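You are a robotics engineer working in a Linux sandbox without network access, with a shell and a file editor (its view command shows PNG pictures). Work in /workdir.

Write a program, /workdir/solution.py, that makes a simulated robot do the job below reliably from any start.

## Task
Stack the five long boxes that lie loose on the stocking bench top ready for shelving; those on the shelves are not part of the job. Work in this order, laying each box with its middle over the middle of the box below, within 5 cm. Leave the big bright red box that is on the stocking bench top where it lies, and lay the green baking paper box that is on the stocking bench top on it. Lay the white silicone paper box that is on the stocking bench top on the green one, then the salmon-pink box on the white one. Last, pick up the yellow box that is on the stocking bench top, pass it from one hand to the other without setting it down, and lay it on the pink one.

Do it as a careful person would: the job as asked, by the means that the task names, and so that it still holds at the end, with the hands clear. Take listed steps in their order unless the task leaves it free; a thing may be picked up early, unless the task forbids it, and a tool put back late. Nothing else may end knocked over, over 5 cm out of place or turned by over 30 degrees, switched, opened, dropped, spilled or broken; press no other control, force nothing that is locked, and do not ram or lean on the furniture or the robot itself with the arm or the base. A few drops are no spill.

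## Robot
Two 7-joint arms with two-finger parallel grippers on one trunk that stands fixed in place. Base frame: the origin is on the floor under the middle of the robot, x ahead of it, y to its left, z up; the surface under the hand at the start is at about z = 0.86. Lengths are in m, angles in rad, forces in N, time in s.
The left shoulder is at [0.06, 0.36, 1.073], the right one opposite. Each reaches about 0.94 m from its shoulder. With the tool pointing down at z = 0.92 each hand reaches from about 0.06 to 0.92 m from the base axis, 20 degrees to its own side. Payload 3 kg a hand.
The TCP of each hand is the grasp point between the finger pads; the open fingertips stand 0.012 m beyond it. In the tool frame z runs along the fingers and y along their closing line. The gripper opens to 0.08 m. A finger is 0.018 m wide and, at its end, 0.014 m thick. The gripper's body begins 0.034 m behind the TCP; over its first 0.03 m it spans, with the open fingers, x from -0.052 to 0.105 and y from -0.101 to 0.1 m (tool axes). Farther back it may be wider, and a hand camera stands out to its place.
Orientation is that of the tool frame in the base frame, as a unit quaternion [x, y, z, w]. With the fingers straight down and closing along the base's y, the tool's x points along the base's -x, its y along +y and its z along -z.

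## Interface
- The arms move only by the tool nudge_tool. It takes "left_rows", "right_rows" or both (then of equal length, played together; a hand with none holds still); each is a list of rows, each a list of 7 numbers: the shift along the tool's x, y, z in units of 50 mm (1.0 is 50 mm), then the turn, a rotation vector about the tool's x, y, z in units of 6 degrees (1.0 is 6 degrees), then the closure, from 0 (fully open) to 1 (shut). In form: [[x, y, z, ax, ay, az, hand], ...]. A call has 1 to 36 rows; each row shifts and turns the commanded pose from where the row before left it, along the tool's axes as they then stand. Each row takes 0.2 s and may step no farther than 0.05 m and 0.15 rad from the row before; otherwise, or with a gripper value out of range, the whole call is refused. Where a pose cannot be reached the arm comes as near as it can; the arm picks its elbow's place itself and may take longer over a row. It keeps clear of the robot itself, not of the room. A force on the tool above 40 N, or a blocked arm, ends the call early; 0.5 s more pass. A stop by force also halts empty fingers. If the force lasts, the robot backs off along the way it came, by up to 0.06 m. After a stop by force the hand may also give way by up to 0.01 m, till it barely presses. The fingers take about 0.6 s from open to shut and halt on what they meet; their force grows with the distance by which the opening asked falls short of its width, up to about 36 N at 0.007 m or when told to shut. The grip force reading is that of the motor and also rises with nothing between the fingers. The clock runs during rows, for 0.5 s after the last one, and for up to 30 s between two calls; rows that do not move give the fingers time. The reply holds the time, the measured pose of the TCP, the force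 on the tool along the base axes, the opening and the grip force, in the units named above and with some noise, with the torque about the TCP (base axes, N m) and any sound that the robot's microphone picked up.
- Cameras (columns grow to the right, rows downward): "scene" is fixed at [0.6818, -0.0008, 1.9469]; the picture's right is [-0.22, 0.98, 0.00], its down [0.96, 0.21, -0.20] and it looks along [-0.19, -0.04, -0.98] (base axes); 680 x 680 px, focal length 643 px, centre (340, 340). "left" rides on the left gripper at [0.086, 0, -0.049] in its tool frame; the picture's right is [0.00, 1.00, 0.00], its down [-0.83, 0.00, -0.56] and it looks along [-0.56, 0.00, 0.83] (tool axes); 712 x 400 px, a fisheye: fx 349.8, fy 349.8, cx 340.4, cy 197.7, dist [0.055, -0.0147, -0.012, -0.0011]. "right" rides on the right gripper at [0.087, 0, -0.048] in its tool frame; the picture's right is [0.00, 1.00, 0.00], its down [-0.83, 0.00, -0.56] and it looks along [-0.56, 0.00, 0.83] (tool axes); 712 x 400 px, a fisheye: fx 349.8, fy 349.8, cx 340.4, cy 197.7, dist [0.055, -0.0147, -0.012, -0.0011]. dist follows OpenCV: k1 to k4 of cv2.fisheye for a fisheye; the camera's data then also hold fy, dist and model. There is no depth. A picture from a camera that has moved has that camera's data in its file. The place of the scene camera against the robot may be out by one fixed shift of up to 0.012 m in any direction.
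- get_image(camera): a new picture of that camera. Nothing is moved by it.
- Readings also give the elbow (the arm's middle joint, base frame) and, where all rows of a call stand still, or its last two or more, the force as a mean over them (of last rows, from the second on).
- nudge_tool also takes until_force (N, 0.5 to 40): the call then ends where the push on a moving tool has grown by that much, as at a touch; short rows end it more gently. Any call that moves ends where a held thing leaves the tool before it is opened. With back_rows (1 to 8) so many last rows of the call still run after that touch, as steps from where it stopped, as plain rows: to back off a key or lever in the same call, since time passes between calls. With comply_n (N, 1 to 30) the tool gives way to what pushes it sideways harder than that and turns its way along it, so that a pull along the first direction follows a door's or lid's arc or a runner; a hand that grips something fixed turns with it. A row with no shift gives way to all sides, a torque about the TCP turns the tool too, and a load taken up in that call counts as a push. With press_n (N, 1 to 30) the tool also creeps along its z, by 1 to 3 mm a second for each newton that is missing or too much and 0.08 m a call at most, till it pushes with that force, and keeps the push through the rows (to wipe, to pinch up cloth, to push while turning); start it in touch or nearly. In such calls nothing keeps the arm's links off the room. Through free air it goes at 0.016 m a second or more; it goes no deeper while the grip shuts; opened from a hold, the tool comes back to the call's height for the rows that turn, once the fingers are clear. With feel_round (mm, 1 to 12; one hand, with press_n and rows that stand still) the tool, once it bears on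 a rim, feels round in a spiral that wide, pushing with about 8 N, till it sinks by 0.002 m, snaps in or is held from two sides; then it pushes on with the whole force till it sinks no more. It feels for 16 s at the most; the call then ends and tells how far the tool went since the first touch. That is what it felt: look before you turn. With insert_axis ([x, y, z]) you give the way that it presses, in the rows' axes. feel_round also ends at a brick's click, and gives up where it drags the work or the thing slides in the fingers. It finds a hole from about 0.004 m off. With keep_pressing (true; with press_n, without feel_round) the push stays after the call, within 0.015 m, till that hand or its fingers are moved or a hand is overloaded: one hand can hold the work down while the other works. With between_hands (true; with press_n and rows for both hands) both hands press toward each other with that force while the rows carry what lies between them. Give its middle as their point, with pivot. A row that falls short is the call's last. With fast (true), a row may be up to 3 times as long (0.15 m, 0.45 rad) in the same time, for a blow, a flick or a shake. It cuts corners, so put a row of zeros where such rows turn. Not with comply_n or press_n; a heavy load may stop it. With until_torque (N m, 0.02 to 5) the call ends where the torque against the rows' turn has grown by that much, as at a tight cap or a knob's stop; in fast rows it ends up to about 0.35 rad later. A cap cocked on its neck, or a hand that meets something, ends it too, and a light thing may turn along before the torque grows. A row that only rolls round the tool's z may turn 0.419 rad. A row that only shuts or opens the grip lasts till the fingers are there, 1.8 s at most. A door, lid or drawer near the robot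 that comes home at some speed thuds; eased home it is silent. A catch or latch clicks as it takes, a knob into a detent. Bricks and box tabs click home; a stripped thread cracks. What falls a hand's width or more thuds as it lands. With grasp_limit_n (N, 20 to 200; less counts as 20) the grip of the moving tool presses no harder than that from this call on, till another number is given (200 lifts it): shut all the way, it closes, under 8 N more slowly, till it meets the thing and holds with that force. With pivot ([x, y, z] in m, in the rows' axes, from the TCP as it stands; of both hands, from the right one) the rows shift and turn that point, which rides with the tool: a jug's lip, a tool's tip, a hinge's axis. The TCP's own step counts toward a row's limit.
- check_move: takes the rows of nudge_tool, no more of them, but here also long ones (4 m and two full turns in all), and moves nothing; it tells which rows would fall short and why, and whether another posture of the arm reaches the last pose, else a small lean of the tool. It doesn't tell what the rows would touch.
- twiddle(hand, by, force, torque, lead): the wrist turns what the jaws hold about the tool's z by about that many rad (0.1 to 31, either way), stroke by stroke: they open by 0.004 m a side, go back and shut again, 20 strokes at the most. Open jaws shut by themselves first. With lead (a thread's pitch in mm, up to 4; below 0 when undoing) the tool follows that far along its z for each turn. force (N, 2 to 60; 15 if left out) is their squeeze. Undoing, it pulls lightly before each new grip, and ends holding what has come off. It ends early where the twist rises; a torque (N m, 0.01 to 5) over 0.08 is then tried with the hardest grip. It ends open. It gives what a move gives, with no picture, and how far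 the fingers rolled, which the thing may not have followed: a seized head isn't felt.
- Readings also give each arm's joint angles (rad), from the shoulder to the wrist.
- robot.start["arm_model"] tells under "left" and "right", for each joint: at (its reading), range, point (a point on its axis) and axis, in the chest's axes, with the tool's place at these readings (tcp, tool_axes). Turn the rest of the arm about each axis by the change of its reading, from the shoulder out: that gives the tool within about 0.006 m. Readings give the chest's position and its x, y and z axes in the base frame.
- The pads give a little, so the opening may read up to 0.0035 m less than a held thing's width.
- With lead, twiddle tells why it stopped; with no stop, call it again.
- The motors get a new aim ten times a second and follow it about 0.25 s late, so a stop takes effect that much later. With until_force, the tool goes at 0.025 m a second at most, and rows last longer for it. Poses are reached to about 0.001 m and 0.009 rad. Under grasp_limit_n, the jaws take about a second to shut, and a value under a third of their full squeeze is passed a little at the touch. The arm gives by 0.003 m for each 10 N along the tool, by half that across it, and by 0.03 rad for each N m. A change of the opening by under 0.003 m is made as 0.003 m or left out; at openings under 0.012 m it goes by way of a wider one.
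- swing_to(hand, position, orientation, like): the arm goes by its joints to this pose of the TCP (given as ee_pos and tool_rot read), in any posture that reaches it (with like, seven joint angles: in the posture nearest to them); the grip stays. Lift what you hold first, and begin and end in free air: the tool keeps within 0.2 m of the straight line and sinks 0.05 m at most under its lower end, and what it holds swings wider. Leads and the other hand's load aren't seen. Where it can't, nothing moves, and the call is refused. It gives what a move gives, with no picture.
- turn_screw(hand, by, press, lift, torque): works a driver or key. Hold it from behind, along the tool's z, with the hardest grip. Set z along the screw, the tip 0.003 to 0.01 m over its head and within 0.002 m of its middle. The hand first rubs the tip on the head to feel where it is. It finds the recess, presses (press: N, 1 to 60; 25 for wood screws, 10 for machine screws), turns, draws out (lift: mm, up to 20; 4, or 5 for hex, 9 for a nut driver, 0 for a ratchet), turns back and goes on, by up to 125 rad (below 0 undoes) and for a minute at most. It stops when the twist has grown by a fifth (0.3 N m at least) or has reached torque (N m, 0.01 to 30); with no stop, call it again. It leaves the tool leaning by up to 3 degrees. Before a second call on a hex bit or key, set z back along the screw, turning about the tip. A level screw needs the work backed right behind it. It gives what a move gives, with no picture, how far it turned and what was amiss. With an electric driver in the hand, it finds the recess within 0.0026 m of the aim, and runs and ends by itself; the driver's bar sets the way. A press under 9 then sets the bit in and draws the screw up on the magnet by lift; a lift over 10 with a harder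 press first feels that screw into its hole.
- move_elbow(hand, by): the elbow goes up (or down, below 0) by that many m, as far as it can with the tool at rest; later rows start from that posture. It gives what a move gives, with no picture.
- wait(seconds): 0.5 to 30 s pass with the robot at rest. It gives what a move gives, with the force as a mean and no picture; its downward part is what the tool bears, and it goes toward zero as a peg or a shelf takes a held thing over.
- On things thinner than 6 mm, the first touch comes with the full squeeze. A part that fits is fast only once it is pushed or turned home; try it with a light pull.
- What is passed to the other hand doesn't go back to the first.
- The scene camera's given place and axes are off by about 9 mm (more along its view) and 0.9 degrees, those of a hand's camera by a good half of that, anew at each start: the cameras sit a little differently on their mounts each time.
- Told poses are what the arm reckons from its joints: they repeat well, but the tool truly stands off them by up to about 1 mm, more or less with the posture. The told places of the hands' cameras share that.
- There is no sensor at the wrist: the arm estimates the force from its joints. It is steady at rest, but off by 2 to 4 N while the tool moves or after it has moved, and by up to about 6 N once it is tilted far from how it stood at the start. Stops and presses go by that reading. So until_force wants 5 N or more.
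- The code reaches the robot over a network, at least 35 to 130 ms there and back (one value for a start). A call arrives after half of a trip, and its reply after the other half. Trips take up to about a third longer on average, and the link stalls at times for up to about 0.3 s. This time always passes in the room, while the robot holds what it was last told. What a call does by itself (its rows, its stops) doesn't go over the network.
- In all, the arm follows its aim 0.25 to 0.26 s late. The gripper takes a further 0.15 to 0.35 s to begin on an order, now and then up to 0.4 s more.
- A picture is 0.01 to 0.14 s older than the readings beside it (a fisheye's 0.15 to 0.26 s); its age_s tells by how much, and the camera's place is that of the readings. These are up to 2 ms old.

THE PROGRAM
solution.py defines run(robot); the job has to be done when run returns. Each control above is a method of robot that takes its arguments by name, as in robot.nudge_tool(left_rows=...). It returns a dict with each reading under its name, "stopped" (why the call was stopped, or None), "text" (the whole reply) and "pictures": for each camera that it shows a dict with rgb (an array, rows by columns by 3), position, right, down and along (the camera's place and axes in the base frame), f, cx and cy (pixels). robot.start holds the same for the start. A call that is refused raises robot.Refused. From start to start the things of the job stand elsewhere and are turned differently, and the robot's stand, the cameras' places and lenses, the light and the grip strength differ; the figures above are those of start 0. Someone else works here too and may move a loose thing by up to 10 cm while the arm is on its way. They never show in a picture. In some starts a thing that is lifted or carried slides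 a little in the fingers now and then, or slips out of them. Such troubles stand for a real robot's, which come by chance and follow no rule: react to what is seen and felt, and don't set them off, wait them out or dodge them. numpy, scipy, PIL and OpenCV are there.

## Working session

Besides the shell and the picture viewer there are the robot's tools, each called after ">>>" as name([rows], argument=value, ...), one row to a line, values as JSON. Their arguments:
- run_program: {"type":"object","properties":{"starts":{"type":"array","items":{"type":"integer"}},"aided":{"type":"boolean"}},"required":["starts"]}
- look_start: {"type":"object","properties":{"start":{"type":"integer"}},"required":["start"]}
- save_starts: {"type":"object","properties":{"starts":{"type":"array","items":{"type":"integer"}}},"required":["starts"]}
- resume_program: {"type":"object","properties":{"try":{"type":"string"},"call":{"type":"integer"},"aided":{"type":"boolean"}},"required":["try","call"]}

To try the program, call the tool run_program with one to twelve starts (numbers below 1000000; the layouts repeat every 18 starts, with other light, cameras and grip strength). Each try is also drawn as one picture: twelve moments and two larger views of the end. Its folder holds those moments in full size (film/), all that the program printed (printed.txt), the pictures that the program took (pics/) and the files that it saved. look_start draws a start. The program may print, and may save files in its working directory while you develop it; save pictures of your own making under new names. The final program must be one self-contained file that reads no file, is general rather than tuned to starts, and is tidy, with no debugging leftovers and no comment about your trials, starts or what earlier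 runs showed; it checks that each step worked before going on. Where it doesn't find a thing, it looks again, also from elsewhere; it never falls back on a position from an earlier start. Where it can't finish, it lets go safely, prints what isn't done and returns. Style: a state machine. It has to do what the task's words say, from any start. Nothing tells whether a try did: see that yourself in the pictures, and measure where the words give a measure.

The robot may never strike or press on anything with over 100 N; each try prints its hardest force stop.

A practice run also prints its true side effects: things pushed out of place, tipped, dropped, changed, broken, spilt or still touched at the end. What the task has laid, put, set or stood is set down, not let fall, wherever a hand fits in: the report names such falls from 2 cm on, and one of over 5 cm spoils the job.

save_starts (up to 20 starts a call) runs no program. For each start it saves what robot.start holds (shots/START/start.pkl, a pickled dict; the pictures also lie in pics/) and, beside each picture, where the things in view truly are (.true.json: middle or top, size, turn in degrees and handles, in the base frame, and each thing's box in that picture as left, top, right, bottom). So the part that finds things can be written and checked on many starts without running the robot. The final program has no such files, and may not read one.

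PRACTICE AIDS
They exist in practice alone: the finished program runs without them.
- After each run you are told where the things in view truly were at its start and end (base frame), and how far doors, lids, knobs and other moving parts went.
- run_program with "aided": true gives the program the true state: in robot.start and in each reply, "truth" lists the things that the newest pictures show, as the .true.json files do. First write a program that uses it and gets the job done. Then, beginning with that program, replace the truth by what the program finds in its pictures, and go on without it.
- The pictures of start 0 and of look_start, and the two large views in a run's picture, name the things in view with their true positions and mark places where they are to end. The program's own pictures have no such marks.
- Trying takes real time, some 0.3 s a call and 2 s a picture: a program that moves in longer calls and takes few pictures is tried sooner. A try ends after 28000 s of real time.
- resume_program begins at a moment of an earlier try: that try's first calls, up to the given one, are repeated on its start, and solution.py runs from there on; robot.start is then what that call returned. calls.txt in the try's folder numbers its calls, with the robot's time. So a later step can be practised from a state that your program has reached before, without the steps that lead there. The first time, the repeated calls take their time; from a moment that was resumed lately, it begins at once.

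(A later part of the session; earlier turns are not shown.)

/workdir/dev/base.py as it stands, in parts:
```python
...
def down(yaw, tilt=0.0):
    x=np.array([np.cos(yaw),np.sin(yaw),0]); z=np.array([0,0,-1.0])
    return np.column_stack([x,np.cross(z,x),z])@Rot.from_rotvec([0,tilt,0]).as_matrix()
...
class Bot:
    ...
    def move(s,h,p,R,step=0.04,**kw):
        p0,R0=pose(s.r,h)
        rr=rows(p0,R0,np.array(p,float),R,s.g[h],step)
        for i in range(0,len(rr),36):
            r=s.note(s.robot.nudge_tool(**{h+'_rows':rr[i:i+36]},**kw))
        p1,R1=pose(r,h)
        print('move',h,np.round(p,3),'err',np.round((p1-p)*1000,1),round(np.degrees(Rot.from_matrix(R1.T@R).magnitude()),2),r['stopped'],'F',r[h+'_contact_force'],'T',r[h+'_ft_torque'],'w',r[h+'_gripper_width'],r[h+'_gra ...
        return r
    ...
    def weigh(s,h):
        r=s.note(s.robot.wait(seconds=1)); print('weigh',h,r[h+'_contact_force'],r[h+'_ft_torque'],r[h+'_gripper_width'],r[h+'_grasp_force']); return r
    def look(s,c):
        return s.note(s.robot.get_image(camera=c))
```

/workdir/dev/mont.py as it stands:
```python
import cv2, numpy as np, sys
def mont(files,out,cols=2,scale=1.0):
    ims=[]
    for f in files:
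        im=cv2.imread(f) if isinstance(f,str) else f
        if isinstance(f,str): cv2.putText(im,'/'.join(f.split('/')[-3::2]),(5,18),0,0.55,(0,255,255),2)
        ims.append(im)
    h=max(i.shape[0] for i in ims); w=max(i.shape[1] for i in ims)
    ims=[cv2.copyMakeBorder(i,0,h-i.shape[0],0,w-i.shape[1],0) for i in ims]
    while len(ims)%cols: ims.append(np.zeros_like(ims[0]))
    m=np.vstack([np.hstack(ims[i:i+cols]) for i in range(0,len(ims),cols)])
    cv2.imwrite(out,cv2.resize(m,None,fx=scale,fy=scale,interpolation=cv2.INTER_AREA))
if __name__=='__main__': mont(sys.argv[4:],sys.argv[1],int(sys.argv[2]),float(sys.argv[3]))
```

>>> run_program(starts=[0,15,22], aided=true)

```text
start 0: the program ran to its end; ended at 134 s after 136 calls; force stops 0; side effects: bench box broken; picture: runs/004_start0/film.png
truly, at the start (base frame, m): baking paper box middle [0.465, -0.147, 0.889], turned -93.0 degrees; zip bag box middle [0.67, -0.251, 0.891], turned 78.0 degrees; silicone paper box middle [0.832, -0.12, 0.885], turned -97.0 degrees; kitchen foil box middle [0.755, 0.23, 0.888], turned -90.0 degrees; cling film box middle [0.525, 0.251, 0.885], turned 77.0 degrees; front carton flap middle [0.894, 0.205, 1.007], turned to 128.0 degrees (shut 0.0, open 150.0)
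truly, at the end (base frame, m): baking paper box middle [0.465, -0.147, 0.889], turned -93.0 degrees; zip bag box middle [0.67, -0.251, 0.891], turned 78.0 degrees; silicone paper box middle [0.832, -0.12, 0.885], turned -97.0 degrees; kitchen foil box middle [0.755, 0.23, 0.888], turned -90.0 degrees; cling film box middle [0.526, 0.249, 0.885], turned 77.0 degrees; delivery note middle [0.71, 0.42, 0.86], turned -94.0 degrees; ink pad middle [0.52, 0.55, 0.868], turned -90.0 degrees; rubber stamp middle [0.83, 0.415, 0.899], turned -82.0 degrees; front carton flap middle [0.894, 0.205, 1.007], turned to 128.0 degrees (shut 0.0, open 150.0); top bench drawer middle [0.631, 0.502, 0.728], slid to 0.0 (shut 0.0, open 0.4); clear key middle [0.893, 0.504, 0.901], slid to -0.0 (shut 0.0, open 0.004); sponge middle [0.52, 0.7, 0.876]; handle bag roll middle [0.952, 0.207, 0.89], turned -90.0 degrees
truly, parts that move: front carton flap turns from 0 (shut) to 150 (open) degrees: 128 at the start, 128 to 128 on the way, 128 at the end; top bench drawer slides from 0 (shut) to 400 (open) mm: 0 at the start, 0 to 0 on the way, 0 at the end; clear key slides from 0 (shut) to 4 (open) mm: -0 at the start, -0 to -0 on the way, -0 at the end; print key slides from 0 (shut) to 4 (open) mm: -0 at the start, -0 to -0 on the way, -0 at the end; kitchen scale tare button slides from 0 (shut) to 2 (open) mm: -0 at the start, -0 to -0 on the way, -0 at the end; station power switch turns from -12 (shut) to 12 (open) degrees: 12 at the start, 12 to 12 on the way, 12 at the end
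, 0.281, 0.838, -1.187] t 94.3
CHK 15 0.5 0.05 0.05 every row is in reach
move left [0.5  0.2  1.05] err [-0.4 -0.1 -0.1] 0.19 None F [-0.1, 0.5, -1.8] T [0.12, 0.06, 0.12] w 0.049 17.2 q [0.604, -0.258, -0.319, 2.426, 0.218, 0.899, -1.408] t 97.3
CHK 15 0.5 0.2 0.05 every row is in reach
z [-2.09426937e-17 -3.42020143e-01 -9.39692621e-01]
move left [0.5  0.05 1.05] err [ 0.7  1.6 -0.5] 0.18 None F [1.4, -0.1, -2.1] T [0.06, 0.01, 0.1] w 0.049 17.5 q [0.731, -0.082, -0.187, 2.279, 0.401, 0.801, -1.285] t 100.3
CHK 20 0.5 0.05 0.05 every row is in reach
move left [0.5  0.2  1.05] err [-0.1 -2.1  0.6] 0.17 None F [0.3, 1.4, -2.4] T [-0.11, -0.04, 0.0] w 0.049 17.3 q [0.586, -0.264, -0.319, 2.442, 0.332, 0.88, -1.501] t 103.3
CHK 20 0.5 0.2 0.05 every row is in reach
move left [0.538 0.298 0.94 ] err [0.5 0.2 0.6] 0.18 None F [-0.5, -0.1, -0.7] T [0.07, -0.18, 0.13] w 0.049 17.2 q [0.494, 0.007, -0.365, 2.436, 0.0, 0.698, -1.669] t 105.7
move left [0.538 0.298 0.89 ] err [-0.6  0.6  0. ] 0.18 None F [1.3, -0.4, -0.9] T [0.04, -0.06, 0.06] w 0.049 17.4 q [0.483, 0.122, -0.347, 2.461, 0.075, 0.565, -1.723] t 108.2
grip left 1.0 [0.5375, 0.2985, 0.8898] w 0.0486 20.4 F [0.4, -0.7, 1.4] t 109.4
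weigh left [0.8, -0.7, 0.5] [0.18, 0.03, 0.1] 0.0486 20.4
grip left 1.0 [0.5375, 0.2984, 0.8898] w 0.0486 20.2 F [0.9, -0.9, 0.7] t 112.3
weigh left [0.5, -0.9, 1.0] [0.28, 0.03, 0.11] 0.0486 20.9
grip left 1.0 [0.5375, 0.2985, 0.8898] w 0.0486 21.4 F [0.9, -0.9, 0.7] t 115.1
weigh left [0.7, -0.9, 0.8] [-0.11, 0.1, -0.01] 0.0486 20.5
grip left 1.0 [0.5375, 0.2984, 0.8899] w 0.0473 23.2 F [0.8, -0.5, 1.7] t 117.9
weigh left [0.5, -0.6, 2.2] [-0.27, 0.16, -0.08] 0.0473 22.8
grip left 1.0 [0.5374, 0.2985, 0.8899] w 0.0473 23.0 F [0.4, -0.4, 2.0] t 120.7
weigh left [0.2, -0.4, 1.6] [-0.26, 0.04, -0.04] 0.0473 22.7
grip left 1.0 [0.5373, 0.2985, 0.8901] w 0.0462 25.2 F [-0.8, -0.4, 3.9] t 123.5
weigh left [0.3, -0.1, 1.0] [0.17, -0.11, 0.13] 0.0462 24.5
grip left 1.0 [0.5371, 0.2986, 0.8906] w 0.0427 31.0 F [0.6, 0.0, 1.5] t 126.3
weigh left [0.0, 0.0, 1.4] [0.08, -0.04, 0.26] 0.0427 30.1
grip left 1.0 [0.537, 0.2986, 0.8906] w 0.0423 31.2 F [0.3, 0.2, 0.8] t 129.1
weigh left [-0.3, 0.1, 1.9] [-0.47, 0.02, -0.13] 0.0423 30.2
grip left 0 [0.5371, 0.2987, 0.8899] w 0.0794 0.0 F [0.5, -0.1, 1.3] t 132.5
move left [0.538 0.298 1.04 ] err [ 0.7 -0.6  0. ] 0.18 None F [0.5, -0.5, 0.9] T [0.08, -0.03, 0.03] w 0.0794 0.0 q [0.548, -0.171, -0.407, 2.334, -0.086, 0.969, -1.602] t 133.9

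start 15: the program ran to its end; ended at 133 s after 136 calls; force stops 2, the hardest at 54 N; side effects: none; picture: runs/004_start15/film.png
truly, at the start (base frame, m): baking paper box middle [0.491, -0.325, 0.889], turned 86.0 degrees; zip bag box middle [0.658, -0.383, 0.891], turned -86.0 degrees; silicone paper box middle [0.749, -0.221, 0.885], turned 93.0 degrees; kitchen foil box middle [0.705, 0.13, 0.888], turned -90.0 degrees; cling film box middle [0.451, 0.153, 0.885], turned -99.0 degrees
truly, at the end (base frame, m): baking paper box middle [0.491, -0.325, 0.889], turned 86.0 degrees; zip bag box middle [0.658, -0.383, 0.891], turned -86.0 degrees; silicone paper box middle [0.749, -0.221, 0.885], turned 93.0 degrees; kitchen foil box middle [0.705, 0.13, 0.888], turned -90.0 degrees; cling film box middle [0.454, 0.155, 0.885], turned -99.0 degrees; delivery note middle [0.66, 0.32, 0.86], turned -94.0 degrees; ink pad middle [0.47, 0.45, 0.868], turned -90.0 degrees; rubber stamp middle [0.78, 0.315, 0.899], turned -82.0 degrees; top bench drawer middle [0.581, 0.402, 0.728], slid to 0.0 (shut 0.0, open 0.4); front carton flap middle [0.844, 0.105, 1.007], turned to 128.0 degrees (shut 0.0, open 150.0); sponge middle [0.47, 0.6, 0.876]
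truly, parts that move: kitchen scale tare button slides from 0 (shut) to 2 (open) mm: -0 at the start, -0 to -0 on the way, -0 at the end; top bench drawer slides from 0 (shut) to 400 (open) mm: 0 at the start, 0 to 0 on the way, 0 at the end; front carton flap turns from 0 (shut) to 150 (open) degrees: 128 at the start, 128 to 128 on the way, 128 at the end; clear key slides from 0 (shut) to 4 (open) mm: -0 at the start, -0 to -0 on the way, -0 at the end; middle bench drawer slides from 0 (shut) to 400 (open) mm: 0 at the start, 0 to 0 on the way, 0 at the end; print key slides from 0 (shut) to 4 (open) mm: -0 at the start, -0 to -0 on the way, -0 at the end
 [0.1 0.3 0.8] 0.22 None F [1.1, 0.1, -2.4] T [0.08, 0.04, -0.06] w 0.0489 19.2 q [1.393, -0.524, -1.063, 2.424, -0.269, 0.908, -1.045] t 96.5
CHK 15 0.5 0.2 0.05 every row is in reach
z [-2.09426937e-17 -3.42020143e-01 -9.39692621e-01]
move left [0.5  0.05 1.05] err [ 0.4  0.  -0.2] 0.28 None F [1.0, 0.2, -0.8] T [0.07, 0.09, -0.19] w 0.0489 19.5 q [1.824, -0.271, -1.239, 2.295, 0.051, 0.74, -1.035] t 98.8
CHK 20 0.5 0.05 0.05 every row is in reach
move left [0.5  0.2  1.05] err [-0.7  0.1  0.1] 0.18 None F [1.1, 0.7, -2.4] T [-0.14, 0.1, -0.11] w 0.0489 19.7 q [1.396, -0.564, -1.093, 2.449, -0.218, 0.864, -1.093] t 101.2
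CHK 20 0.5 0.2 0.05 every row is in reach
move left [0.461 0.204 0.94 ] err [ 0.8 -0.4 -0. ] 0.24 None F [0.2, 0.4, -3.5] T [0.04, -0.12, -0.09] w 0.0489 19.8 q [1.44, -0.279, -1.101, 2.594, -0.389, 0.714, -1.075] t 103.4
move left [0.461 0.204 0.89 ] err [ 0.1 -0.3 32.1] 0.24 stopped in row 4 (left hand): the force on the tool passed its limit at 40 N (the readings are from after the stop); the commanded pose is now the measured one F [0.8, 1.1, 0.2] T [-0.2, -0.05, -0.02] w 0.0431 0.0 q [1.494, -0.213, -1.161, 2.609, -0.323, 0.644, -1.124] t 104.7
grip left 1.0 [0.461, 0.2042, 0.9223] w 0.0 14.8 F [0.2, 0.6, 0.5] t 108.9
weigh left [0.1, 0.6, 0.5] [-0.13, -0.14, 0.01] 0.0 14.5
grip left 1.0 [0.461, 0.2042, 0.9223] w 0.0 14.7 F [0.1, 0.6, 0.5] t 111.7
weigh left [0.2, 0.6, 0.5] [-0.14, -0.14, -0.01] 0.0 14.3
grip left 1.0 [0.461, 0.2042, 0.9223] w 0.0 14.8 F [0.2, 0.5, 0.5] t 114.5
weigh left [0.1, 0.6, 0.5] [-0.13, -0.16, 0.0] 0.0 14.3
grip left 1.0 [0.461, 0.2042, 0.9223] w 0.0 14.3 F [0.2, 0.5, 0.5] t 117.3
weigh left [0.2, 0.5, 0.4] [-0.14, -0.15, -0.03] 0.0 14.4
grip left 1.0 [0.461, 0.2042, 0.9223] w 0.0 14.3 F [0.2, 0.6, 0.5] t 120.2
weigh left [0.1, 0.6, 0.5] [-0.13, -0.17, -0.01] 0.0 14.3
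grip left 1.0 [0.461, 0.2042, 0.9223] w 0.0 14.1 F [0.2, 0.6, 0.4] t 123.0
weigh left [0.1, 0.5, 0.4] [-0.16, -0.17, 0.01] 0.0 14.2
grip left 1.0 [0.461, 0.2042, 0.9223] w 0.0 14.1 F [0.2, 0.5, 0.3] t 125.8
weigh left [0.2, 0.6, 0.4] [-0.14, -0.16, -0.01] 0.0 13.7
grip left 1.0 [0.461, 0.2042, 0.9223] w 0.0 14.8 F [0.1, 0.6, 0.5] t 128.6
weigh left [0.2, 0.6, 0.4] [-0.15, -0.18, -0.01] 0.0 14.4
grip left 0 [0.461, 0.2042, 0.9223] w 0.0798 0.1 F [0.2, 0.6, 0.4] t 132.0
move left [0.461 0.204 1.04 ] err [ 0.7  0.3 -0.8] 0.18 None F [0.8, 0.3, -0.9] T [0.05, 0.04, -0.1] w 0.0798 0.0 q [1.311, -0.506, -0.894, 2.477, -0.449, 1.044, -1.005] t 133.2

start 22: the program ran to its end; ended at 140 s after 134 calls; force stops 0; side effects: none; picture: runs/004_start22/film.png
truly, at the start (base frame, m): baking paper box middle [0.506, -0.39, 0.889], turned -89.0 degrees; zip bag box middle [0.672, -0.485, 0.891], turned 98.0 degrees; silicone paper box middle [0.8, -0.183, 0.885], turned -88.0 degrees; kitchen foil box middle [0.705, 0.08, 0.888], turned -90.0 degrees; cling film box middle [0.413, 0.172, 0.885], turned -95.0 degrees; front carton flap middle [0.844, 0.055, 1.007], turned to 128.0 degrees (shut 0.0, open 150.0); delivery note middle [0.66, 0.27, 0.86], turned -94.0 degrees; rubber stamp middle [0.78, 0.265, 0.899], turned -82.0 degrees; handle bag roll middle [0.929, 0.057, 0.935], turned -90.0 degrees; handle bag roll middle [0.902, 0.057, 0.89], turned -90.0 degrees; left carton flap middle [0.955, 0.226, 1.011], turned to 108.0 degrees (shut 0.0, open 150.0); clear key middle [0.843, 0.354, 0.901], slid to -0.0 (shut 0.0, open 0.004); ink pad middle [0.47, 0.4, 0.868], turned -90.0 degrees; open carton middle [0.955, 0.055, 0.916], turned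 -90.0 degrees; handle bag roll middle [0.955, 0.055, 0.89], turned -90.0 degrees; handle bag roll middle [0.981, 0.055, 0.935], turned -90.0 degrees
truly, at the end (base frame, m): baking paper box middle [0.506, -0.39, 0.889], turned -89.0 degrees; zip bag box middle [0.672, -0.485, 0.891], turned 98.0 degrees; silicone paper box middle [0.8, -0.183, 0.885], turned -88.0 degrees; kitchen foil box middle [0.705, 0.08, 0.888], turned -90.0 degrees; cling film box middle [0.502, -0.005, 0.885], turned -89.0 degrees; ink pad middle [0.47, 0.4, 0.868], turned -90.0 degrees; delivery note middle [0.66, 0.27, 0.86], turned -94.0 degrees; sponge middle [0.47, 0.55, 0.876]; rubber stamp middle [0.78, 0.265, 0.899], turned -82.0 degrees
truly, parts that move: front carton flap turns from 0 (shut) to 150 (open) degrees: 128 at the start, 128 to 128 on the way, 128 at the end; left carton flap turns from 0 (shut) to 150 (open) degrees: 108 at the start, 108 to 108 on the way, 108 at the end; clear key slides from 0 (shut) to 4 (open) mm: -0 at the start, -0 to -0 on the way, -0 at the end; kitchen scale tare button slides from 0 (shut) to 2 (open) mm: -0 at the start, -0 to -0 on the way, -0 at the end; print key slides from 0 (shut) to 4 (open) mm: -0 at the start, -0 to -0 on the way, -0 at the end; station power switch turns from -12 (shut) to 12 (open) degrees: 12 at the start, 12 to 12 on the way, 12 at the end
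 0.066, 2.251, 0.298, 0.841, -1.194] t 100.4
CHK 15 0.5 0.05 0.05 every row is in reach
move left [0.5  0.2  1.05] err [ 1.1 -0.4  0.3] 0.23 None F [-0.8, -0.1, -0.6] T [0.15, -0.04, 0.09] w 0.0006 0.0 q [0.367, -0.241, -0.089, 2.417, 0.295, 0.915, -1.464] t 103.9
CHK 15 0.5 0.2 0.05 every row is in reach
z [-2.09426937e-17 -3.42020143e-01 -9.39692621e-01]
move left [0.5  0.05 1.05] err [-0.7 -0.9  0. ] 0.35 None F [-0.3, 2.2, -2.2] T [-0.16, -0.02, 0.02] w 0.0006 0.0 q [0.497, -0.079, 0.051, 2.274, 0.424, 0.808, -1.3] t 106.6
CHK 20 0.5 0.05 0.05 every row is in reach
move left [0.5  0.2  1.05] err [-0.4  0.7 -0.6] 0.57 None F [0.0, -0.5, -1.2] T [0.02, 0.0, 0.14] w 0.0006 0.0 q [0.365, -0.253, -0.113, 2.443, 0.41, 0.897, -1.566] t 109.3
CHK 20 0.5 0.2 0.05 every row is in reach
move left [0.418 0.222 0.94 ] err [0.1 0.7 0.2] 0.25 None F [0.2, 1.3, 0.3] T [-0.06, 0.03, 0.07] w 0.0006 0.0 q [0.307, -0.271, 0.063, 2.751, 0.024, 0.66, -1.314] t 112.0
move left [0.418 0.222 0.89 ] err [ 0.3  0.6 -0.2] 0.25 None F [0.1, -0.5, 0.6] T [0.06, -0.06, 0.05] w 0.0006 0.1 q [0.305, -0.124, 0.065, 2.775, 0.017, 0.492, -1.307] t 113.9
grip left 1.0 [0.4187, 0.2224, 0.8898] w 0.0006 0.1 F [0.0, -0.6, 0.5] t 115.1
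weigh left [-0.1, -0.6, 0.1] [0.07, -0.07, 0.04] 0.0006 0.0
grip left 1.0 [0.4187, 0.2224, 0.8898] w 0.0006 0.0 F [-0.2, -0.7, 0.4] t 118.0
weigh left [0.0, -0.4, 0.5] [0.07, -0.07, 0.05] 0.0006 0.0
grip left 1.0 [0.4187, 0.2224, 0.8898] w 0.0006 0.0 F [0.1, -0.5, 0.3] t 120.9
weigh left [-0.3, -0.6, 0.3] [0.07, -0.1, 0.05] 0.0006 0.1
grip left 1.0 [0.4187, 0.2224, 0.8898] w 0.0006 0.1 F [0.0, -0.5, 0.3] t 123.8
weigh left [0.2, -0.6, 0.2] [0.07, -0.04, 0.04] 0.0006 0.1
grip left 1.0 [0.4187, 0.2224, 0.8898] w 0.0006 0.1 F [-0.1, -0.8, 0.3] t 126.6
weigh left [0.0, -0.6, 0.2] [0.08, -0.06, 0.05] 0.0006 0.0
grip left 1.0 [0.4187, 0.2224, 0.8898] w 0.0006 0.1 F [0.0, -0.8, 0.3] t 129.5
weigh left [-0.1, -0.6, 0.2] [0.07, -0.08, 0.05] 0.0006 0.0
grip left 1.0 [0.4187, 0.2224, 0.8898] w 0.0006 0.0 F [0.1, -0.5, 0.2] t 132.4
weigh left [-0.1, -0.7, 0.3] [0.08, -0.08, 0.03] 0.0006 0.2
grip left 1.0 [0.4187, 0.2224, 0.8898] w 0.0006 0.2 F [-0.1, -0.5, 0.3] t 135.3
weigh left [0.1, -0.6, 0.2] [0.05, -0.06, 0.05] 0.0006 0.1
grip left 0 [0.4187, 0.2224, 0.8898] w 0.08 0.0 F [0.2, -0.7, 0.4] t 138.8
move left [0.418 0.222 1.04 ] err [-1.  -0.2  0.1] 0.34 None F [0.7, -0.3, -1.2] T [0.21, 0.01, -0.02] w 0.08 0.1 q [0.316, -0.473, 0.052, 2.634, 0.03, 0.977, -1.309] t 140.2
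```

```bash
cd /workdir; for s in 0 15 22; do echo == $s; grep -E "TRUTH|CHK|stopped|leaves|slip" runs/004_start$s/printed.txt | sed 's/cling film box//' | cut -c1-260 | head -21; done; grep -E "^grip left 1" runs/004_start22/printed.txt | head -5
```

```text
== 0
TRUTH (0.07, 20, 0.02)  [0.526, 0.252, 0.936] 77.0 0 [0.91, 0.961]
TRUTH   [0.526, 0.251, 0.935] 77.0 0 [0.91, 0.96]
TRUTH (0.08, 20, 0.02)  [0.526, 0.253, 0.919] 77.0 12 [0.86, 0.977]
TRUTH   [0.527, 0.253, 0.918] 77.0 12 [0.86, 0.977]
TRUTH (0.09, 20, 0.02)  [0.527, 0.251, 0.917] 77.0 12 [0.86, 0.974]
TRUTH   [0.527, 0.252, 0.917] 77.0 12 [0.86, 0.974]
TRUTH (0.09, 20, 0.03)  [0.527, 0.25, 0.917] 77.0 12 [0.86, 0.974]
TRUTH   [0.527, 0.25, 0.917] 77.0 12 [0.86, 0.974]
TRUTH (0.05, 20, 0.02)  [0.528, 0.248, 0.935] 77.0 0 [0.91, 0.961]
TRUTH   [0.528, 0.248, 0.935] 77.0 0 [0.91, 0.961]
CHK 0 0.5 0.05 0.09 right hand would fall short: row 1, 2 (row 1: the arm would meet the other arm; short by 0.017 m and 0.0 rad; no clear p
CHK 0 0.5 0.2 0.09 right hand would fall short: row 1, 2 (row 1: the arm would meet the other arm; short by 0.012 m and 0.0 rad; no clear p
CHK 10 0.5 0.05 0.05 every row is in reach
CHK 10 0.5 0.2 0.05 every row is in reach
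CHK 15 0.5 0.05 0.05 every row is in reach
CHK 15 0.5 0.2 0.05 every row is in reach
CHK 20 0.5 0.05 0.05 every row is in reach
CHK 20 0.5 0.2 0.05 every row is in reach
== 15
move left [0.462 0.222 0.94 ] err [ 0.6  0.5 -0.5] 0.29 stopped in row 5 (left hand): the held thing left the tool; the commanded pose is now the measured one F [1.0, -0.5, -0.5] T [0.03, 0.05, -0.06] w 0.043 0.0 q [1.258, -0.246, -0.96, 2.615, -0.319, 0.695, 
TRUTH (0.07, 20, 0.02)  [0.451, 0.157, 0.885] -99.0 0 [0.86, 0.91]
TRUTH   [0.451, 0.157, 0.885] -99.0 0 [0.86, 0.91]
move left [0.462 0.222 0.89 ] err [ 2.9 -0.5 31.1] 0.29 stopped in row 5 (left hand): the force on the tool passed its limit at 54 N (the readings are from after the stop); the commanded pose is now the measured one F [2.0, 0.1, 2.4] T [-0.1, -0.01, -0.14] w 0
TRUTH (0.08, 20, 0.02)  [0.453, 0.157, 0.933] -99.0 1 [0.906, 0.96]
TRUTH   [0.453, 0.157, 0.933] -99.0 1 [0.906, 0.96]
TRUTH (0.09, 20, 0.02)  [0.454, 0.16, 0.918] -99.0 12 [0.86, 0.975]
TRUTH   [0.454, 0.16, 0.917] -99.0 12 [0.86, 0.975]
TRUTH (0.09, 20, 0.03)  [0.454, 0.156, 0.917] -99.0 12 [0.86, 0.975]
TRUTH   [0.454, 0.156, 0.917] -99.0 12 [0.86, 0.974]
TRUTH (0.05, 20, 0.02)  [0.454, 0.154, 0.934] -99.0 1 [0.907, 0.962]
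TRUTH   [0.454, 0.154, 0.934] -99.0 1 [0.907, 0.961]
CHK 0 0.5 0.05 0.09 right hand would fall short: row 1, 2 (row 1: the arm would meet the other arm; short by 0.017 m and 0.0 rad; no clear p
CHK 0 0.5 0.2 0.09 right hand would fall short: row 1, 2 (row 1: the arm would meet the other arm; short by 0.01 m and 0.0 rad; no clear po
CHK 10 0.5 0.05 0.05 every row is in reach
CHK 10 0.5 0.2 0.05 every row is in reach
CHK 15 0.5 0.05 0.05 every row is in reach
CHK 15 0.5 0.2 0.05 every row is in reach
CHK 20 0.5 0.05 0.05 every row is in reach
CHK 20 0.5 0.2 0.05 every row is in reach
move left [0.461 0.204 0.89 ] err [ 0.1 -0.3 32.1] 0.24 stopped in row 4 (left hand): the force on the tool passed its limit at 40 N (the readings are from after the stop); the commanded pose is now the measured one F [0.8, 1.1, 0.2] T [-0.2, -0.05, -0.02] w 0
== 22
TRUTH (0.07, 20, 0.02)  [0.412, 0.172, 0.935] -95.0 0 [0.909, 0.96]
TRUTH   [0.412, 0.172, 0.934] -95.0 0 [0.909, 0.96]
TRUTH (0.08, 20, 0.02)  [0.415, 0.173, 0.934] -95.0 0 [0.908, 0.96]
TRUTH   [0.414, 0.173, 0.934] -95.0 0 [0.908, 0.959]
TRUTH (0.09, 20, 0.02)  [0.413, 0.173, 0.918] -96.0 11 [0.862, 0.974]
TRUTH   [0.413, 0.174, 0.917] -96.0 11 [0.861, 0.973]
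TRUTH (0.09, 20, 0.03)  [0.414, 0.172, 0.918] -95.0 12 [0.862, 0.974]
TRUTH   [0.414, 0.172, 0.917] -95.0 12 [0.861, 0.974]
TRUTH (0.05, 20, 0.02)  [0.415, 0.171, 0.934] -95.0 0 [0.909, 0.96]
TRUTH   [0.415, 0.172, 0.934] -95.0 0 [0.909, 0.959]
move left [0.5  0.05 1.05] err [-0.7 -1.   0.8] 0.2 stopped in row 6 (left hand): the held thing left the tool; the commanded pose is now the measured one F [-0.5, 0.6, -1.4] T [-0.02, -0.08, 0.06] w 0.0435 0.0 q [0.508, -0.007, 0.108, 2.133, -0.002, 1.016, -0
CHK 0 0.5 0.05 0.1 right hand would fall short: row 1 (row 1: the arm would meet the other arm; short by 0.011 m and 0.0 rad; another postu
CHK 0 0.5 0.2 0.1 right hand would fall short: row 1 (row 1: the arm would meet the other arm; short by 0.009 m and 0.0 rad; no clear post
CHK 10 0.5 0.05 0.05 every row is in reach
CHK 10 0.5 0.2 0.05 right hand would fall short: row 1 (row 1: the arm would meet the other arm; short by 0.005 m and 0.0 rad; no clear post
CHK 15 0.5 0.05 0.05 every row is in reach
CHK 15 0.5 0.2 0.05 every row is in reach
CHK 20 0.5 0.05 0.05 every row is in reach
CHK 20 0.5 0.2 0.05 every row is in reach
grip left 1.0 [0.4179, 0.2417, 0.8895] w 0.049 20.1 F [-0.1, 0.5, 0.6] t 14.4
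grip left 1.0 [0.4212, 0.2515, 0.8906] w 0.049 20.0 F [-0.6, 1.7, -0.6] t 30.8
grip left 1.0 [0.4214, 0.2625, 0.8899] w 0.049 19.5 F [-0.4, 1.3, 0.6] t 46.9
grip left 1.0 [0.421, 0.2604, 0.8795] w 0.049 20.1 F [-0.9, 0.3, -1.1] t 63.2
grip left 1.0 [0.4176, 0.2219, 0.8905] w 0.049 19.0 F [-0.4, 0.0, 1.6] t 79.7
```

>>> save_starts(starts=[100,101,102,103,104,105,106,107,108,109,110,111,112,113,114,115,116,117,118,119])

```text
shots/100: start.pkl, pics/000_scene.true.json, pics/000_right.true.json, pics/000_left.true.json
shots/101: start.pkl, pics/000_scene.true.json, pics/000_right.true.json, pics/000_left.true.json
shots/102: start.pkl, pics/000_scene.true.json, pics/000_right.true.json, pics/000_left.true.json
shots/103: start.pkl, pics/000_scene.true.json, pics/000_right.true.json, pics/000_left.true.json
shots/104: start.pkl, pics/000_scene.true.json, pics/000_right.true.json, pics/000_left.true.json
shots/105: start.pkl, pics/000_scene.true.json, pics/000_right.true.json, pics/000_left.true.json
shots/106: start.pkl, pics/000_scene.true.json, pics/000_right.true.json, pics/000_left.true.json
shots/107: start.pkl, pics/000_scene.true.json, pics/000_right.true.json, pics/000_left.true.json
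shots/108: start.pkl, pics/000_scene.true.json, pics/000_right.true.json, pics/000_left.true.json
shots/109: start.pkl, pics/000_scene.true.json, pics/000_right.true.json, pics/000_left.true.json
shots/110: start.pkl, pics/000_scene.true.json, pics/000_right.true.json, pics/000_left.true.json
shots/111: start.pkl, pics/000_scene.true.json, pics/000_right.true.json, pics/000_left.true.json
shots/112: start.pkl, pics/000_scene.true.json, pics/000_right.true.json, pics/000_left.true.json
shots/113: start.pkl, pics/000_scene.true.json, pics/000_right.true.json, pics/000_left.true.json
shots/114: start.pkl, pics/000_scene.true.json, pics/000_right.true.json, pics/000_left.true.json
shots/115: start.pkl, pics/000_scene.true.json, pics/000_right.true.json, pics/000_left.true.json
shots/116: start.pkl, pics/000_scene.true.json, pics/000_right.true.json, pics/000_left.true.json
shots/117: start.pkl, pics/000_scene.true.json, pics/000_right.true.json, pics/000_left.true.json
shots/118: start.pkl, pics/000_scene.true.json, pics/000_right.true.json, pics/000_left.true.json
shots/119: start.pkl, pics/000_scene.true.json, pics/000_right.true.json, pics/000_left.true.json
```

>>> save_starts(starts=[120,121,122,123,124,125,126,127,128,129,130,131,132,133,134,135,136,137,138,139])

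```text
shots/120: start.pkl, pics/000_scene.true.json, pics/000_right.true.json, pics/000_left.true.json
shots/121: start.pkl, pics/000_scene.true.json, pics/000_right.true.json, pics/000_left.true.json
shots/122: start.pkl, pics/000_scene.true.json, pics/000_right.true.json, pics/000_left.true.json
shots/123: start.pkl, pics/000_scene.true.json, pics/000_right.true.json, pics/000_left.true.json
shots/124: start.pkl, pics/000_scene.true.json, pics/000_right.true.json, pics/000_left.true.json
shots/125: start.pkl, pics/000_scene.true.json, pics/000_right.true.json, pics/000_left.true.json
shots/126: start.pkl, pics/000_scene.true.json, pics/000_right.true.json, pics/000_left.true.json
shots/127: start.pkl, pics/000_scene.true.json, pics/000_right.true.json, pics/000_left.true.json
shots/128: start.pkl, pics/000_scene.true.json, pics/000_right.true.json, pics/000_left.true.json
shots/129: start.pkl, pics/000_scene.true.json, pics/000_right.true.json, pics/000_left.true.json
shots/130: start.pkl, pics/000_scene.true.json, pics/000_right.true.json, pics/000_left.true.json
shots/131: start.pkl, pics/000_scene.true.json, pics/000_right.true.json, pics/000_left.true.json
shots/132: start.pkl, pics/000_scene.true.json, pics/000_right.true.json, pics/000_left.true.json
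shots/133: start.pkl, pics/000_scene.true.json, pics/000_right.true.json, pics/000_left.true.json
shots/134: start.pkl, pics/000_scene.true.json, pics/000_right.true.json, pics/000_left.true.json
shots/135: start.pkl, pics/000_scene.true.json, pics/000_right.true.json, pics/000_left.true.json
shots/136: start.pkl, pics/000_scene.true.json, pics/000_right.true.json, pics/000_left.true.json
shots/137: start.pkl, pics/000_scene.true.json, pics/000_right.true.json, pics/000_left.true.json
shots/138: start.pkl, pics/000_scene.true.json, pics/000_right.true.json, pics/000_left.true.json
shots/139: start.pkl, pics/000_scene.true.json, pics/000_right.true.json, pics/000_left.true.json
```

```bash
cd /workdir; cat > dev/data.py <<'E'
import json,pickle,glob,numpy as np
NAMES={'red':'zip bag box','green':'baking paper box','white':'silicone paper box','pink':'kitchen foil box','yellow':'cling film box'}
def starts(): return sorted(int(p.split('/')[1]) for p in glob.glob('shots/*'))
def load(s):
    st=pickle.load(open(f'shots/{s}/start.pkl','rb')); th={}
    for c in ['scene','left','right']:
        for t in json.load(open(f'shots/{s}/pics/000_{c}.true.json'))['things']: th[t['name']]=t
    return st,{k:th[v] for k,v in NAMES.items() if v in th}
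def proj(p,X):
    d=X-p['position']; x,y,z=d@p['right'],d@p['down'],d@p['along']
    if 'dist' in p:
        r=np.hypot(x,y); t=np.arctan2(r,z); k=p['dist']; td=t*(1+k[0]*t**2+k[1]*t**4+k[2]*t**6+k[3]*t**8)
        return np.stack([p['f']*td*x/r+p['cx'],p['fy']*td*y/r+p['cy']],-1)
    return np.stack([p['f']*x/z+p['cx'],p['f']*y/z+p['cy']],-1)
E
cat > dev/col.py <<'E'
import sys; sys.path.insert(0,'dev')
from data import *; import cv2
from mont import mont
for s in [100,101,118,136]:
    st,th=load(s); print(s,[(t['centre'][:2],t['yaw']) for t in th.values()],st['pictures']['scene']['position'],st['left_ee_pos'])
cols={'red':(0,0,255),'green':(0,200,0),'white':(255,255,255),'pink':(200,150,255),'yellow':(0,230,255)}
plots=[]
for cams in (['scene'],['left','right']):
  P=np.zeros((600,600,3),np.uint8); Q=P.copy(); benches=[]
  for s in starts():
    st,th=load(s)
    for c in cams:
        p=st['pictures'][c]; im=cv2.blur(p['rgb'].astype(np.float32),(3,3)); H,W=im.shape[:2]
        g=np.stack(np.meshgrid(np.arange(.48,.86,.01),np.arange(-.5,.45,.01),[.86]),-1).reshape(-1,3)
        def samp(X):
            uv=np.round(proj(p,X)).astype(int); ok=(uv[:,0]>=0)&(uv[:,0]<W)&(uv[:,1]>=0)&(uv[:,1]<(H if c=='scene' else 280)); return im[uv[ok,1],uv[ok,0]]
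        v=samp(g); v=v[(v.min(1)>0.6*v.max(1))&(v.max(1)>70)]; b=np.median(v,0); benches.append(b)
        for n,t in th.items():
            a=np.radians(t['yaw']); u=np.array([np.cos(a),np.sin(a),0])
            v=samp(np.array(t['centre'])+np.linspace(-.12,.12,14)[:,None]*u+[0,0,.02])
            l=np.log((v+8)/(b+8))
            for q in l:
                cv2.circle(P,(int(250+(q[0]-q[1])*150),int(500-(q[1]-q[2])*150)),1,cols[n],-1)
                cv2.circle(Q,(int(100+(q.max()-q.min())*150),int(300-q.max()*400)),1,cols[n],-1)
  print(cams,np.percentile(benches,[0,10,50,90,100],axis=0).round().tolist())
  for im,(x,y) in ((P,(250,500)),(Q,(100,300))): cv2.line(im,(x,0),(x,600),(90,90,90)); cv2.line(im,(0,y),(600,y),(90,90,90))
  plots+=[P,Q]
mont(plots,'dev/a.png',2,0.9)
E
python3 dev/col.py
python3 dev/mont.py dev/b.png 3 0.8 shots/{100,103,107,110,115,121}/pics/000_right.png shots/{101,104,108,113,125,130}/pics/000_left.png
```

```text
100 [([0.603, -0.129], -91.0), ([0.469, -0.142], -102.0), ([0.782, -0.199], 77.0), ([0.755, 0.23], -90.0), ([0.518, 0.291], 45.0)] [ 0.6029 -0.1372  1.9817] [0.5353, 0.2321, 1.1146]
101 [([0.543, -0.09], -90.0), ([0.364, -0.094], 102.0), ([0.697, -0.067], -95.0), ([0.655, 0.28], -90.0), ([0.464, 0.343], -72.0)] [0.6076 0.4059 2.2677] [0.5521, 0.2051, 1.1704]
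118 [([0.603, -0.129], -91.0), ([0.469, -0.142], -102.0), ([0.782, -0.199], 78.0), ([0.755, 0.23], -90.0), ([0.518, 0.291], 45.0)] [0.397  0.1958 1.9725] [0.5199, 0.1289, 1.1537]
136 [([0.603, -0.129], -91.0), ([0.469, -0.142], -102.0), ([0.782, -0.199], 77.0), ([0.755, 0.23], -90.0), ([0.518, 0.291], 45.0)] [0.8561 0.0409 1.9407] [0.6128, 0.269, 1.1414]
['scene'] [[136.0, 130.0, 116.0], [154.0, 147.0, 128.0], [168.0, 158.0, 140.0], [184.0, 172.0, 155.0], [193.0, 181.0, 162.0]]
['left', 'right'] [[126.0, 120.0, 103.0], [144.0, 137.0, 119.0], [166.0, 156.0, 135.0], [181.0, 172.0, 150.0], [199.0, 186.0, 163.0]]
```

View /workdir/dev/a.png

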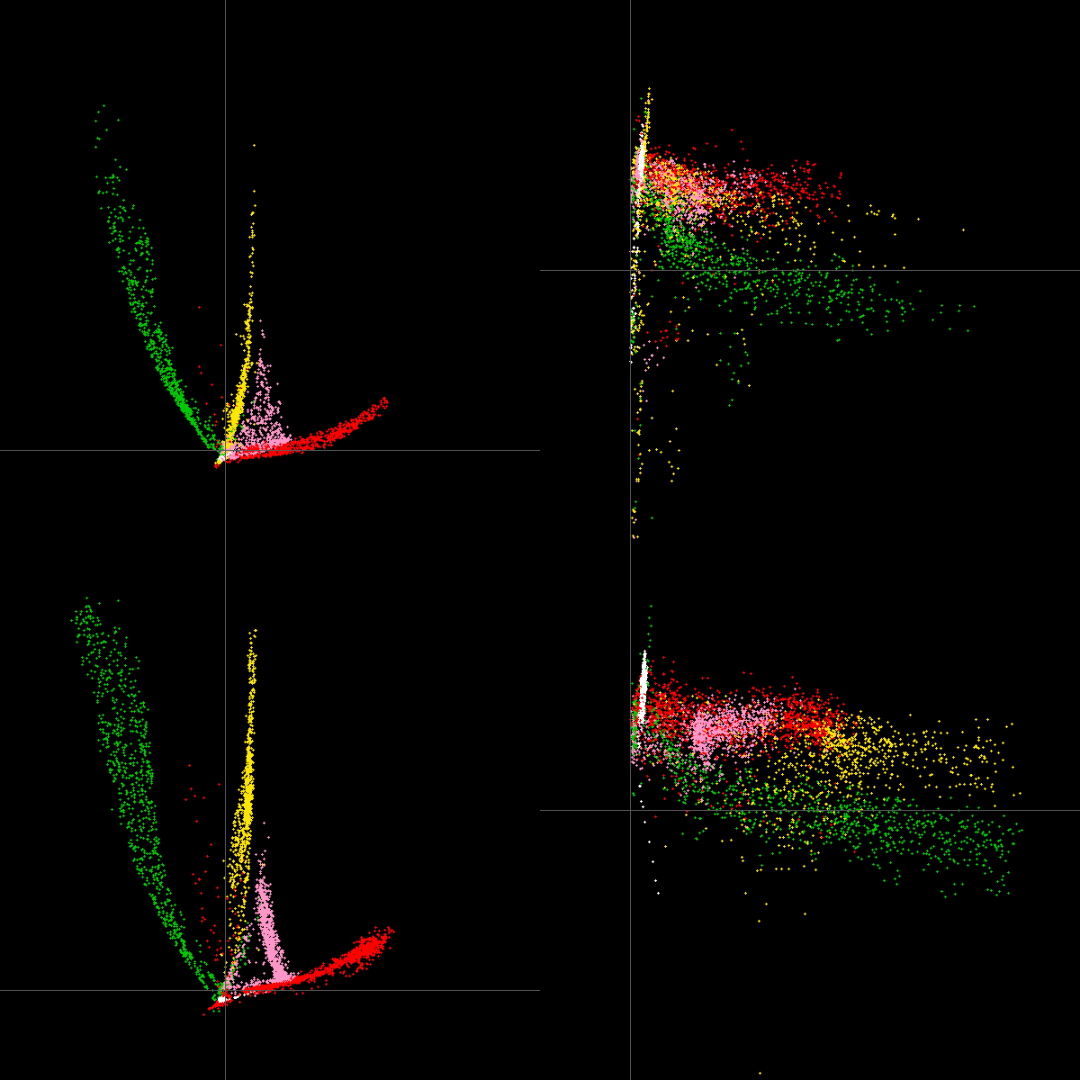

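View /workdir/dev/b.png

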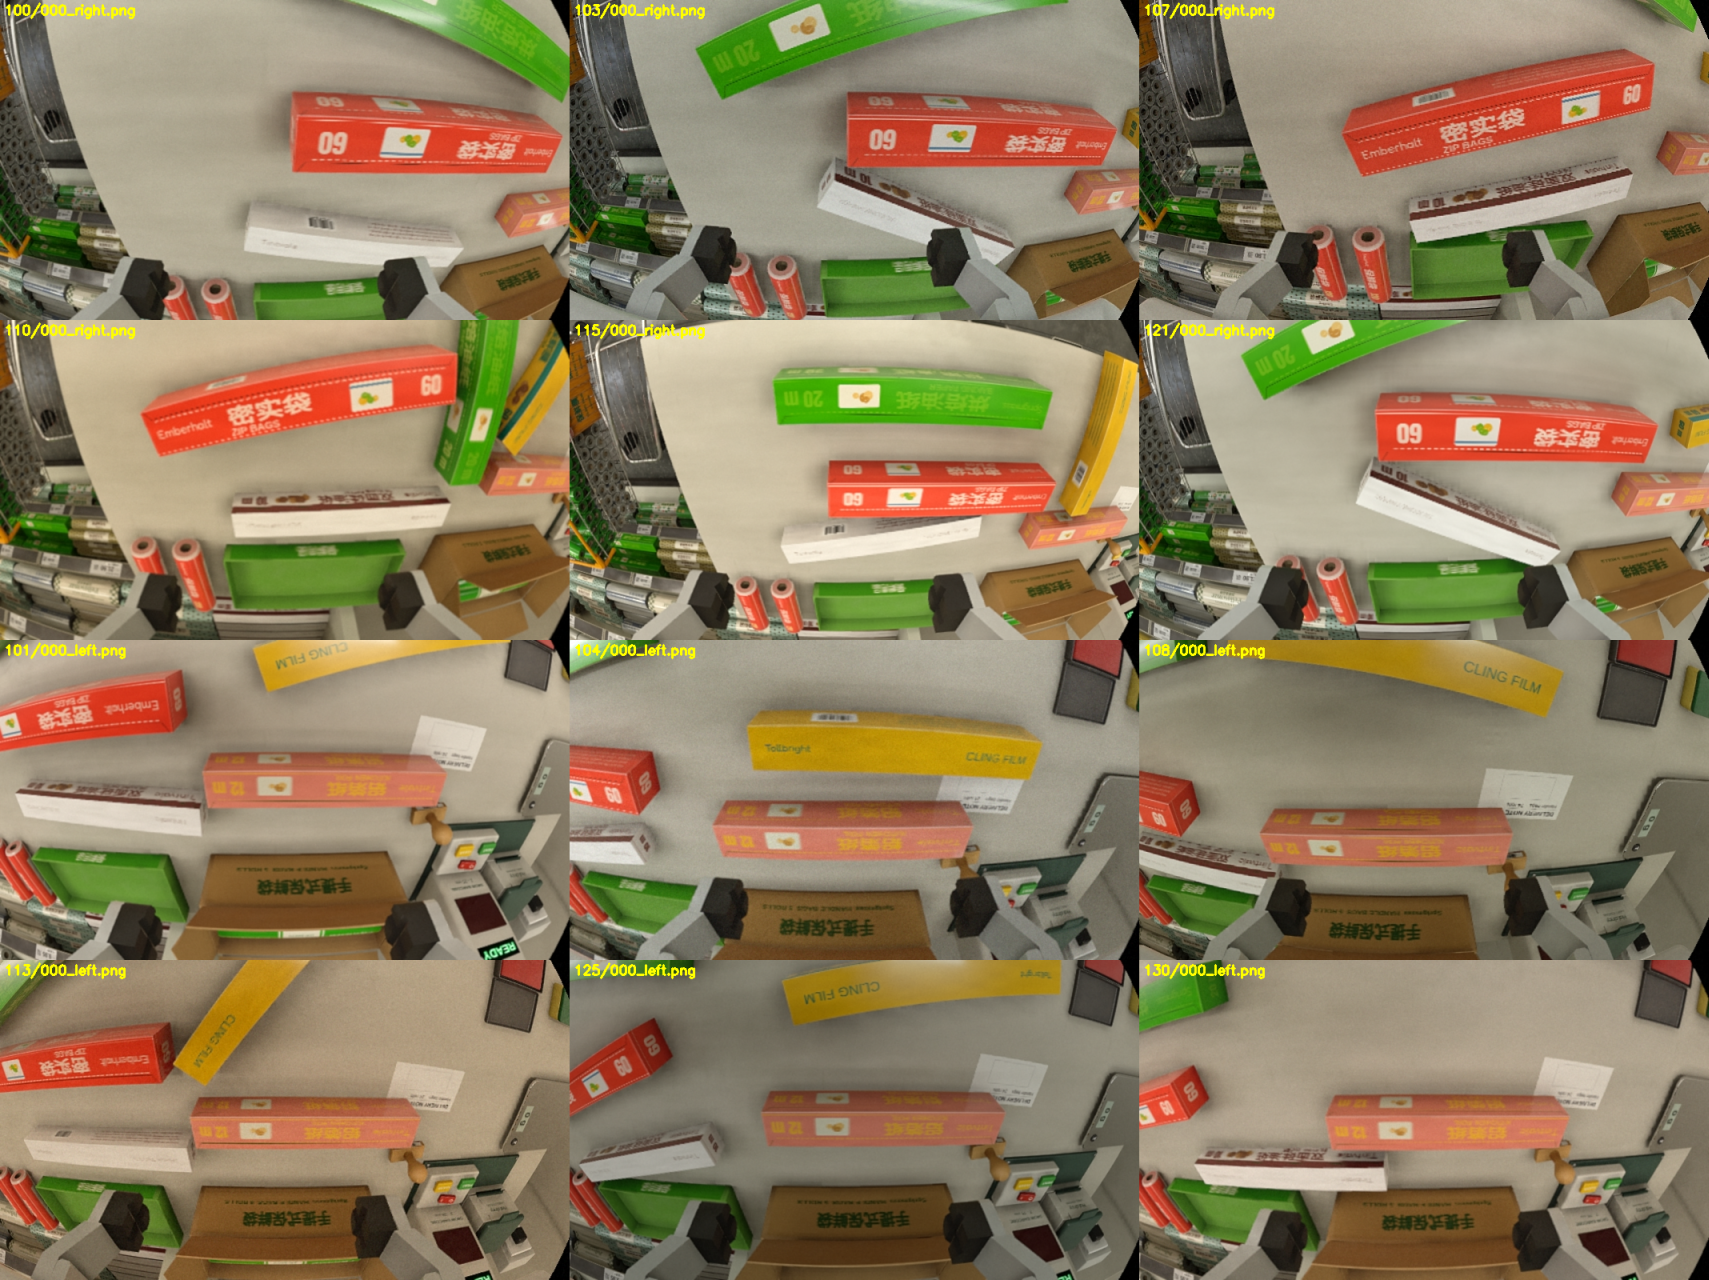

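```bash
cd /workdir; cat dev/base.py > solution.py; cat >> solution.py <<'E'
import builtins
LOG=open('log.txt','w')
def print(*a): builtins.print(*a,file=LOG,flush=True)
def run(robot):
    b=Bot(robot)
    b.move('right',[0.5,-0.15,1.15],down(np.pi))
    Rl=down(np.pi/2,np.radians(-56))
    b.move('left',[0.5,0.3,1.2],down(np.pi/2))
    b.move('left',[0.5,0.2,1.22],Rl); robot.wait(seconds=0.5); b.look('left')
    b.move('left',[0.5,0.3,1.2],down(np.pi/2))
    b.move('right',[0.5,-0.15,1.1],down(-np.pi/2))
    for tilt in [0,5,8]:
        R=down(np.pi/2,np.radians(-tilt)); Rr=down(-np.pi/2,np.radians(-tilt))
        b.move('right',[0.5,-0.05,1.05],Rr);b.move('left',[0.5,0.1,1.05],R)
        b.move('right',[0.5,0.03,1.05],Rr,step=0.005,until_force=6)
        b.weigh('right'); b.weigh('left'); b.look('scene')
    b.move('right',[0.5,-0.15,1.1],down(-np.pi/2))
E

```

```text
(no output)
```

>>> run_program(starts=[0])

```text
start 0: the program ran to its end; ended at 47 s after 26 calls; force stops 0; side effects: none; picture: runs/007_start0/film.png
truly, at the start (base frame, m): baking paper box middle [0.465, -0.147, 0.889], turned -93.0 degrees; zip bag box middle [0.67, -0.251, 0.891], turned 78.0 degrees; silicone paper box middle [0.832, -0.12, 0.885], turned -97.0 degrees; kitchen foil box middle [0.755, 0.23, 0.888], turned -90.0 degrees; cling film box middle [0.525, 0.251, 0.885], turned 77.0 degrees; front carton flap middle [0.894, 0.205, 1.007], turned to 128.0 degrees (shut 0.0, open 150.0)
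truly, at the end (base frame, m): baking paper box middle [0.465, -0.147, 0.889], turned -93.0 degrees; zip bag box middle [0.67, -0.251, 0.891], turned 78.0 degrees; silicone paper box middle [0.832, -0.12, 0.885], turned -97.0 degrees; kitchen foil box middle [0.755, 0.23, 0.888], turned -90.0 degrees; cling film box middle [0.525, 0.251, 0.885], turned 77.0 degrees; front carton flap middle [0.894, 0.205, 1.007], turned to 128.0 degrees (shut 0.0, open 150.0); delivery note middle [0.71, 0.42, 0.86], turned -94.0 degrees
truly, parts that move: front carton flap turns from 0 (shut) to 150 (open) degrees: 128 at the start, 128 to 128 on the way, 128 at the end
```

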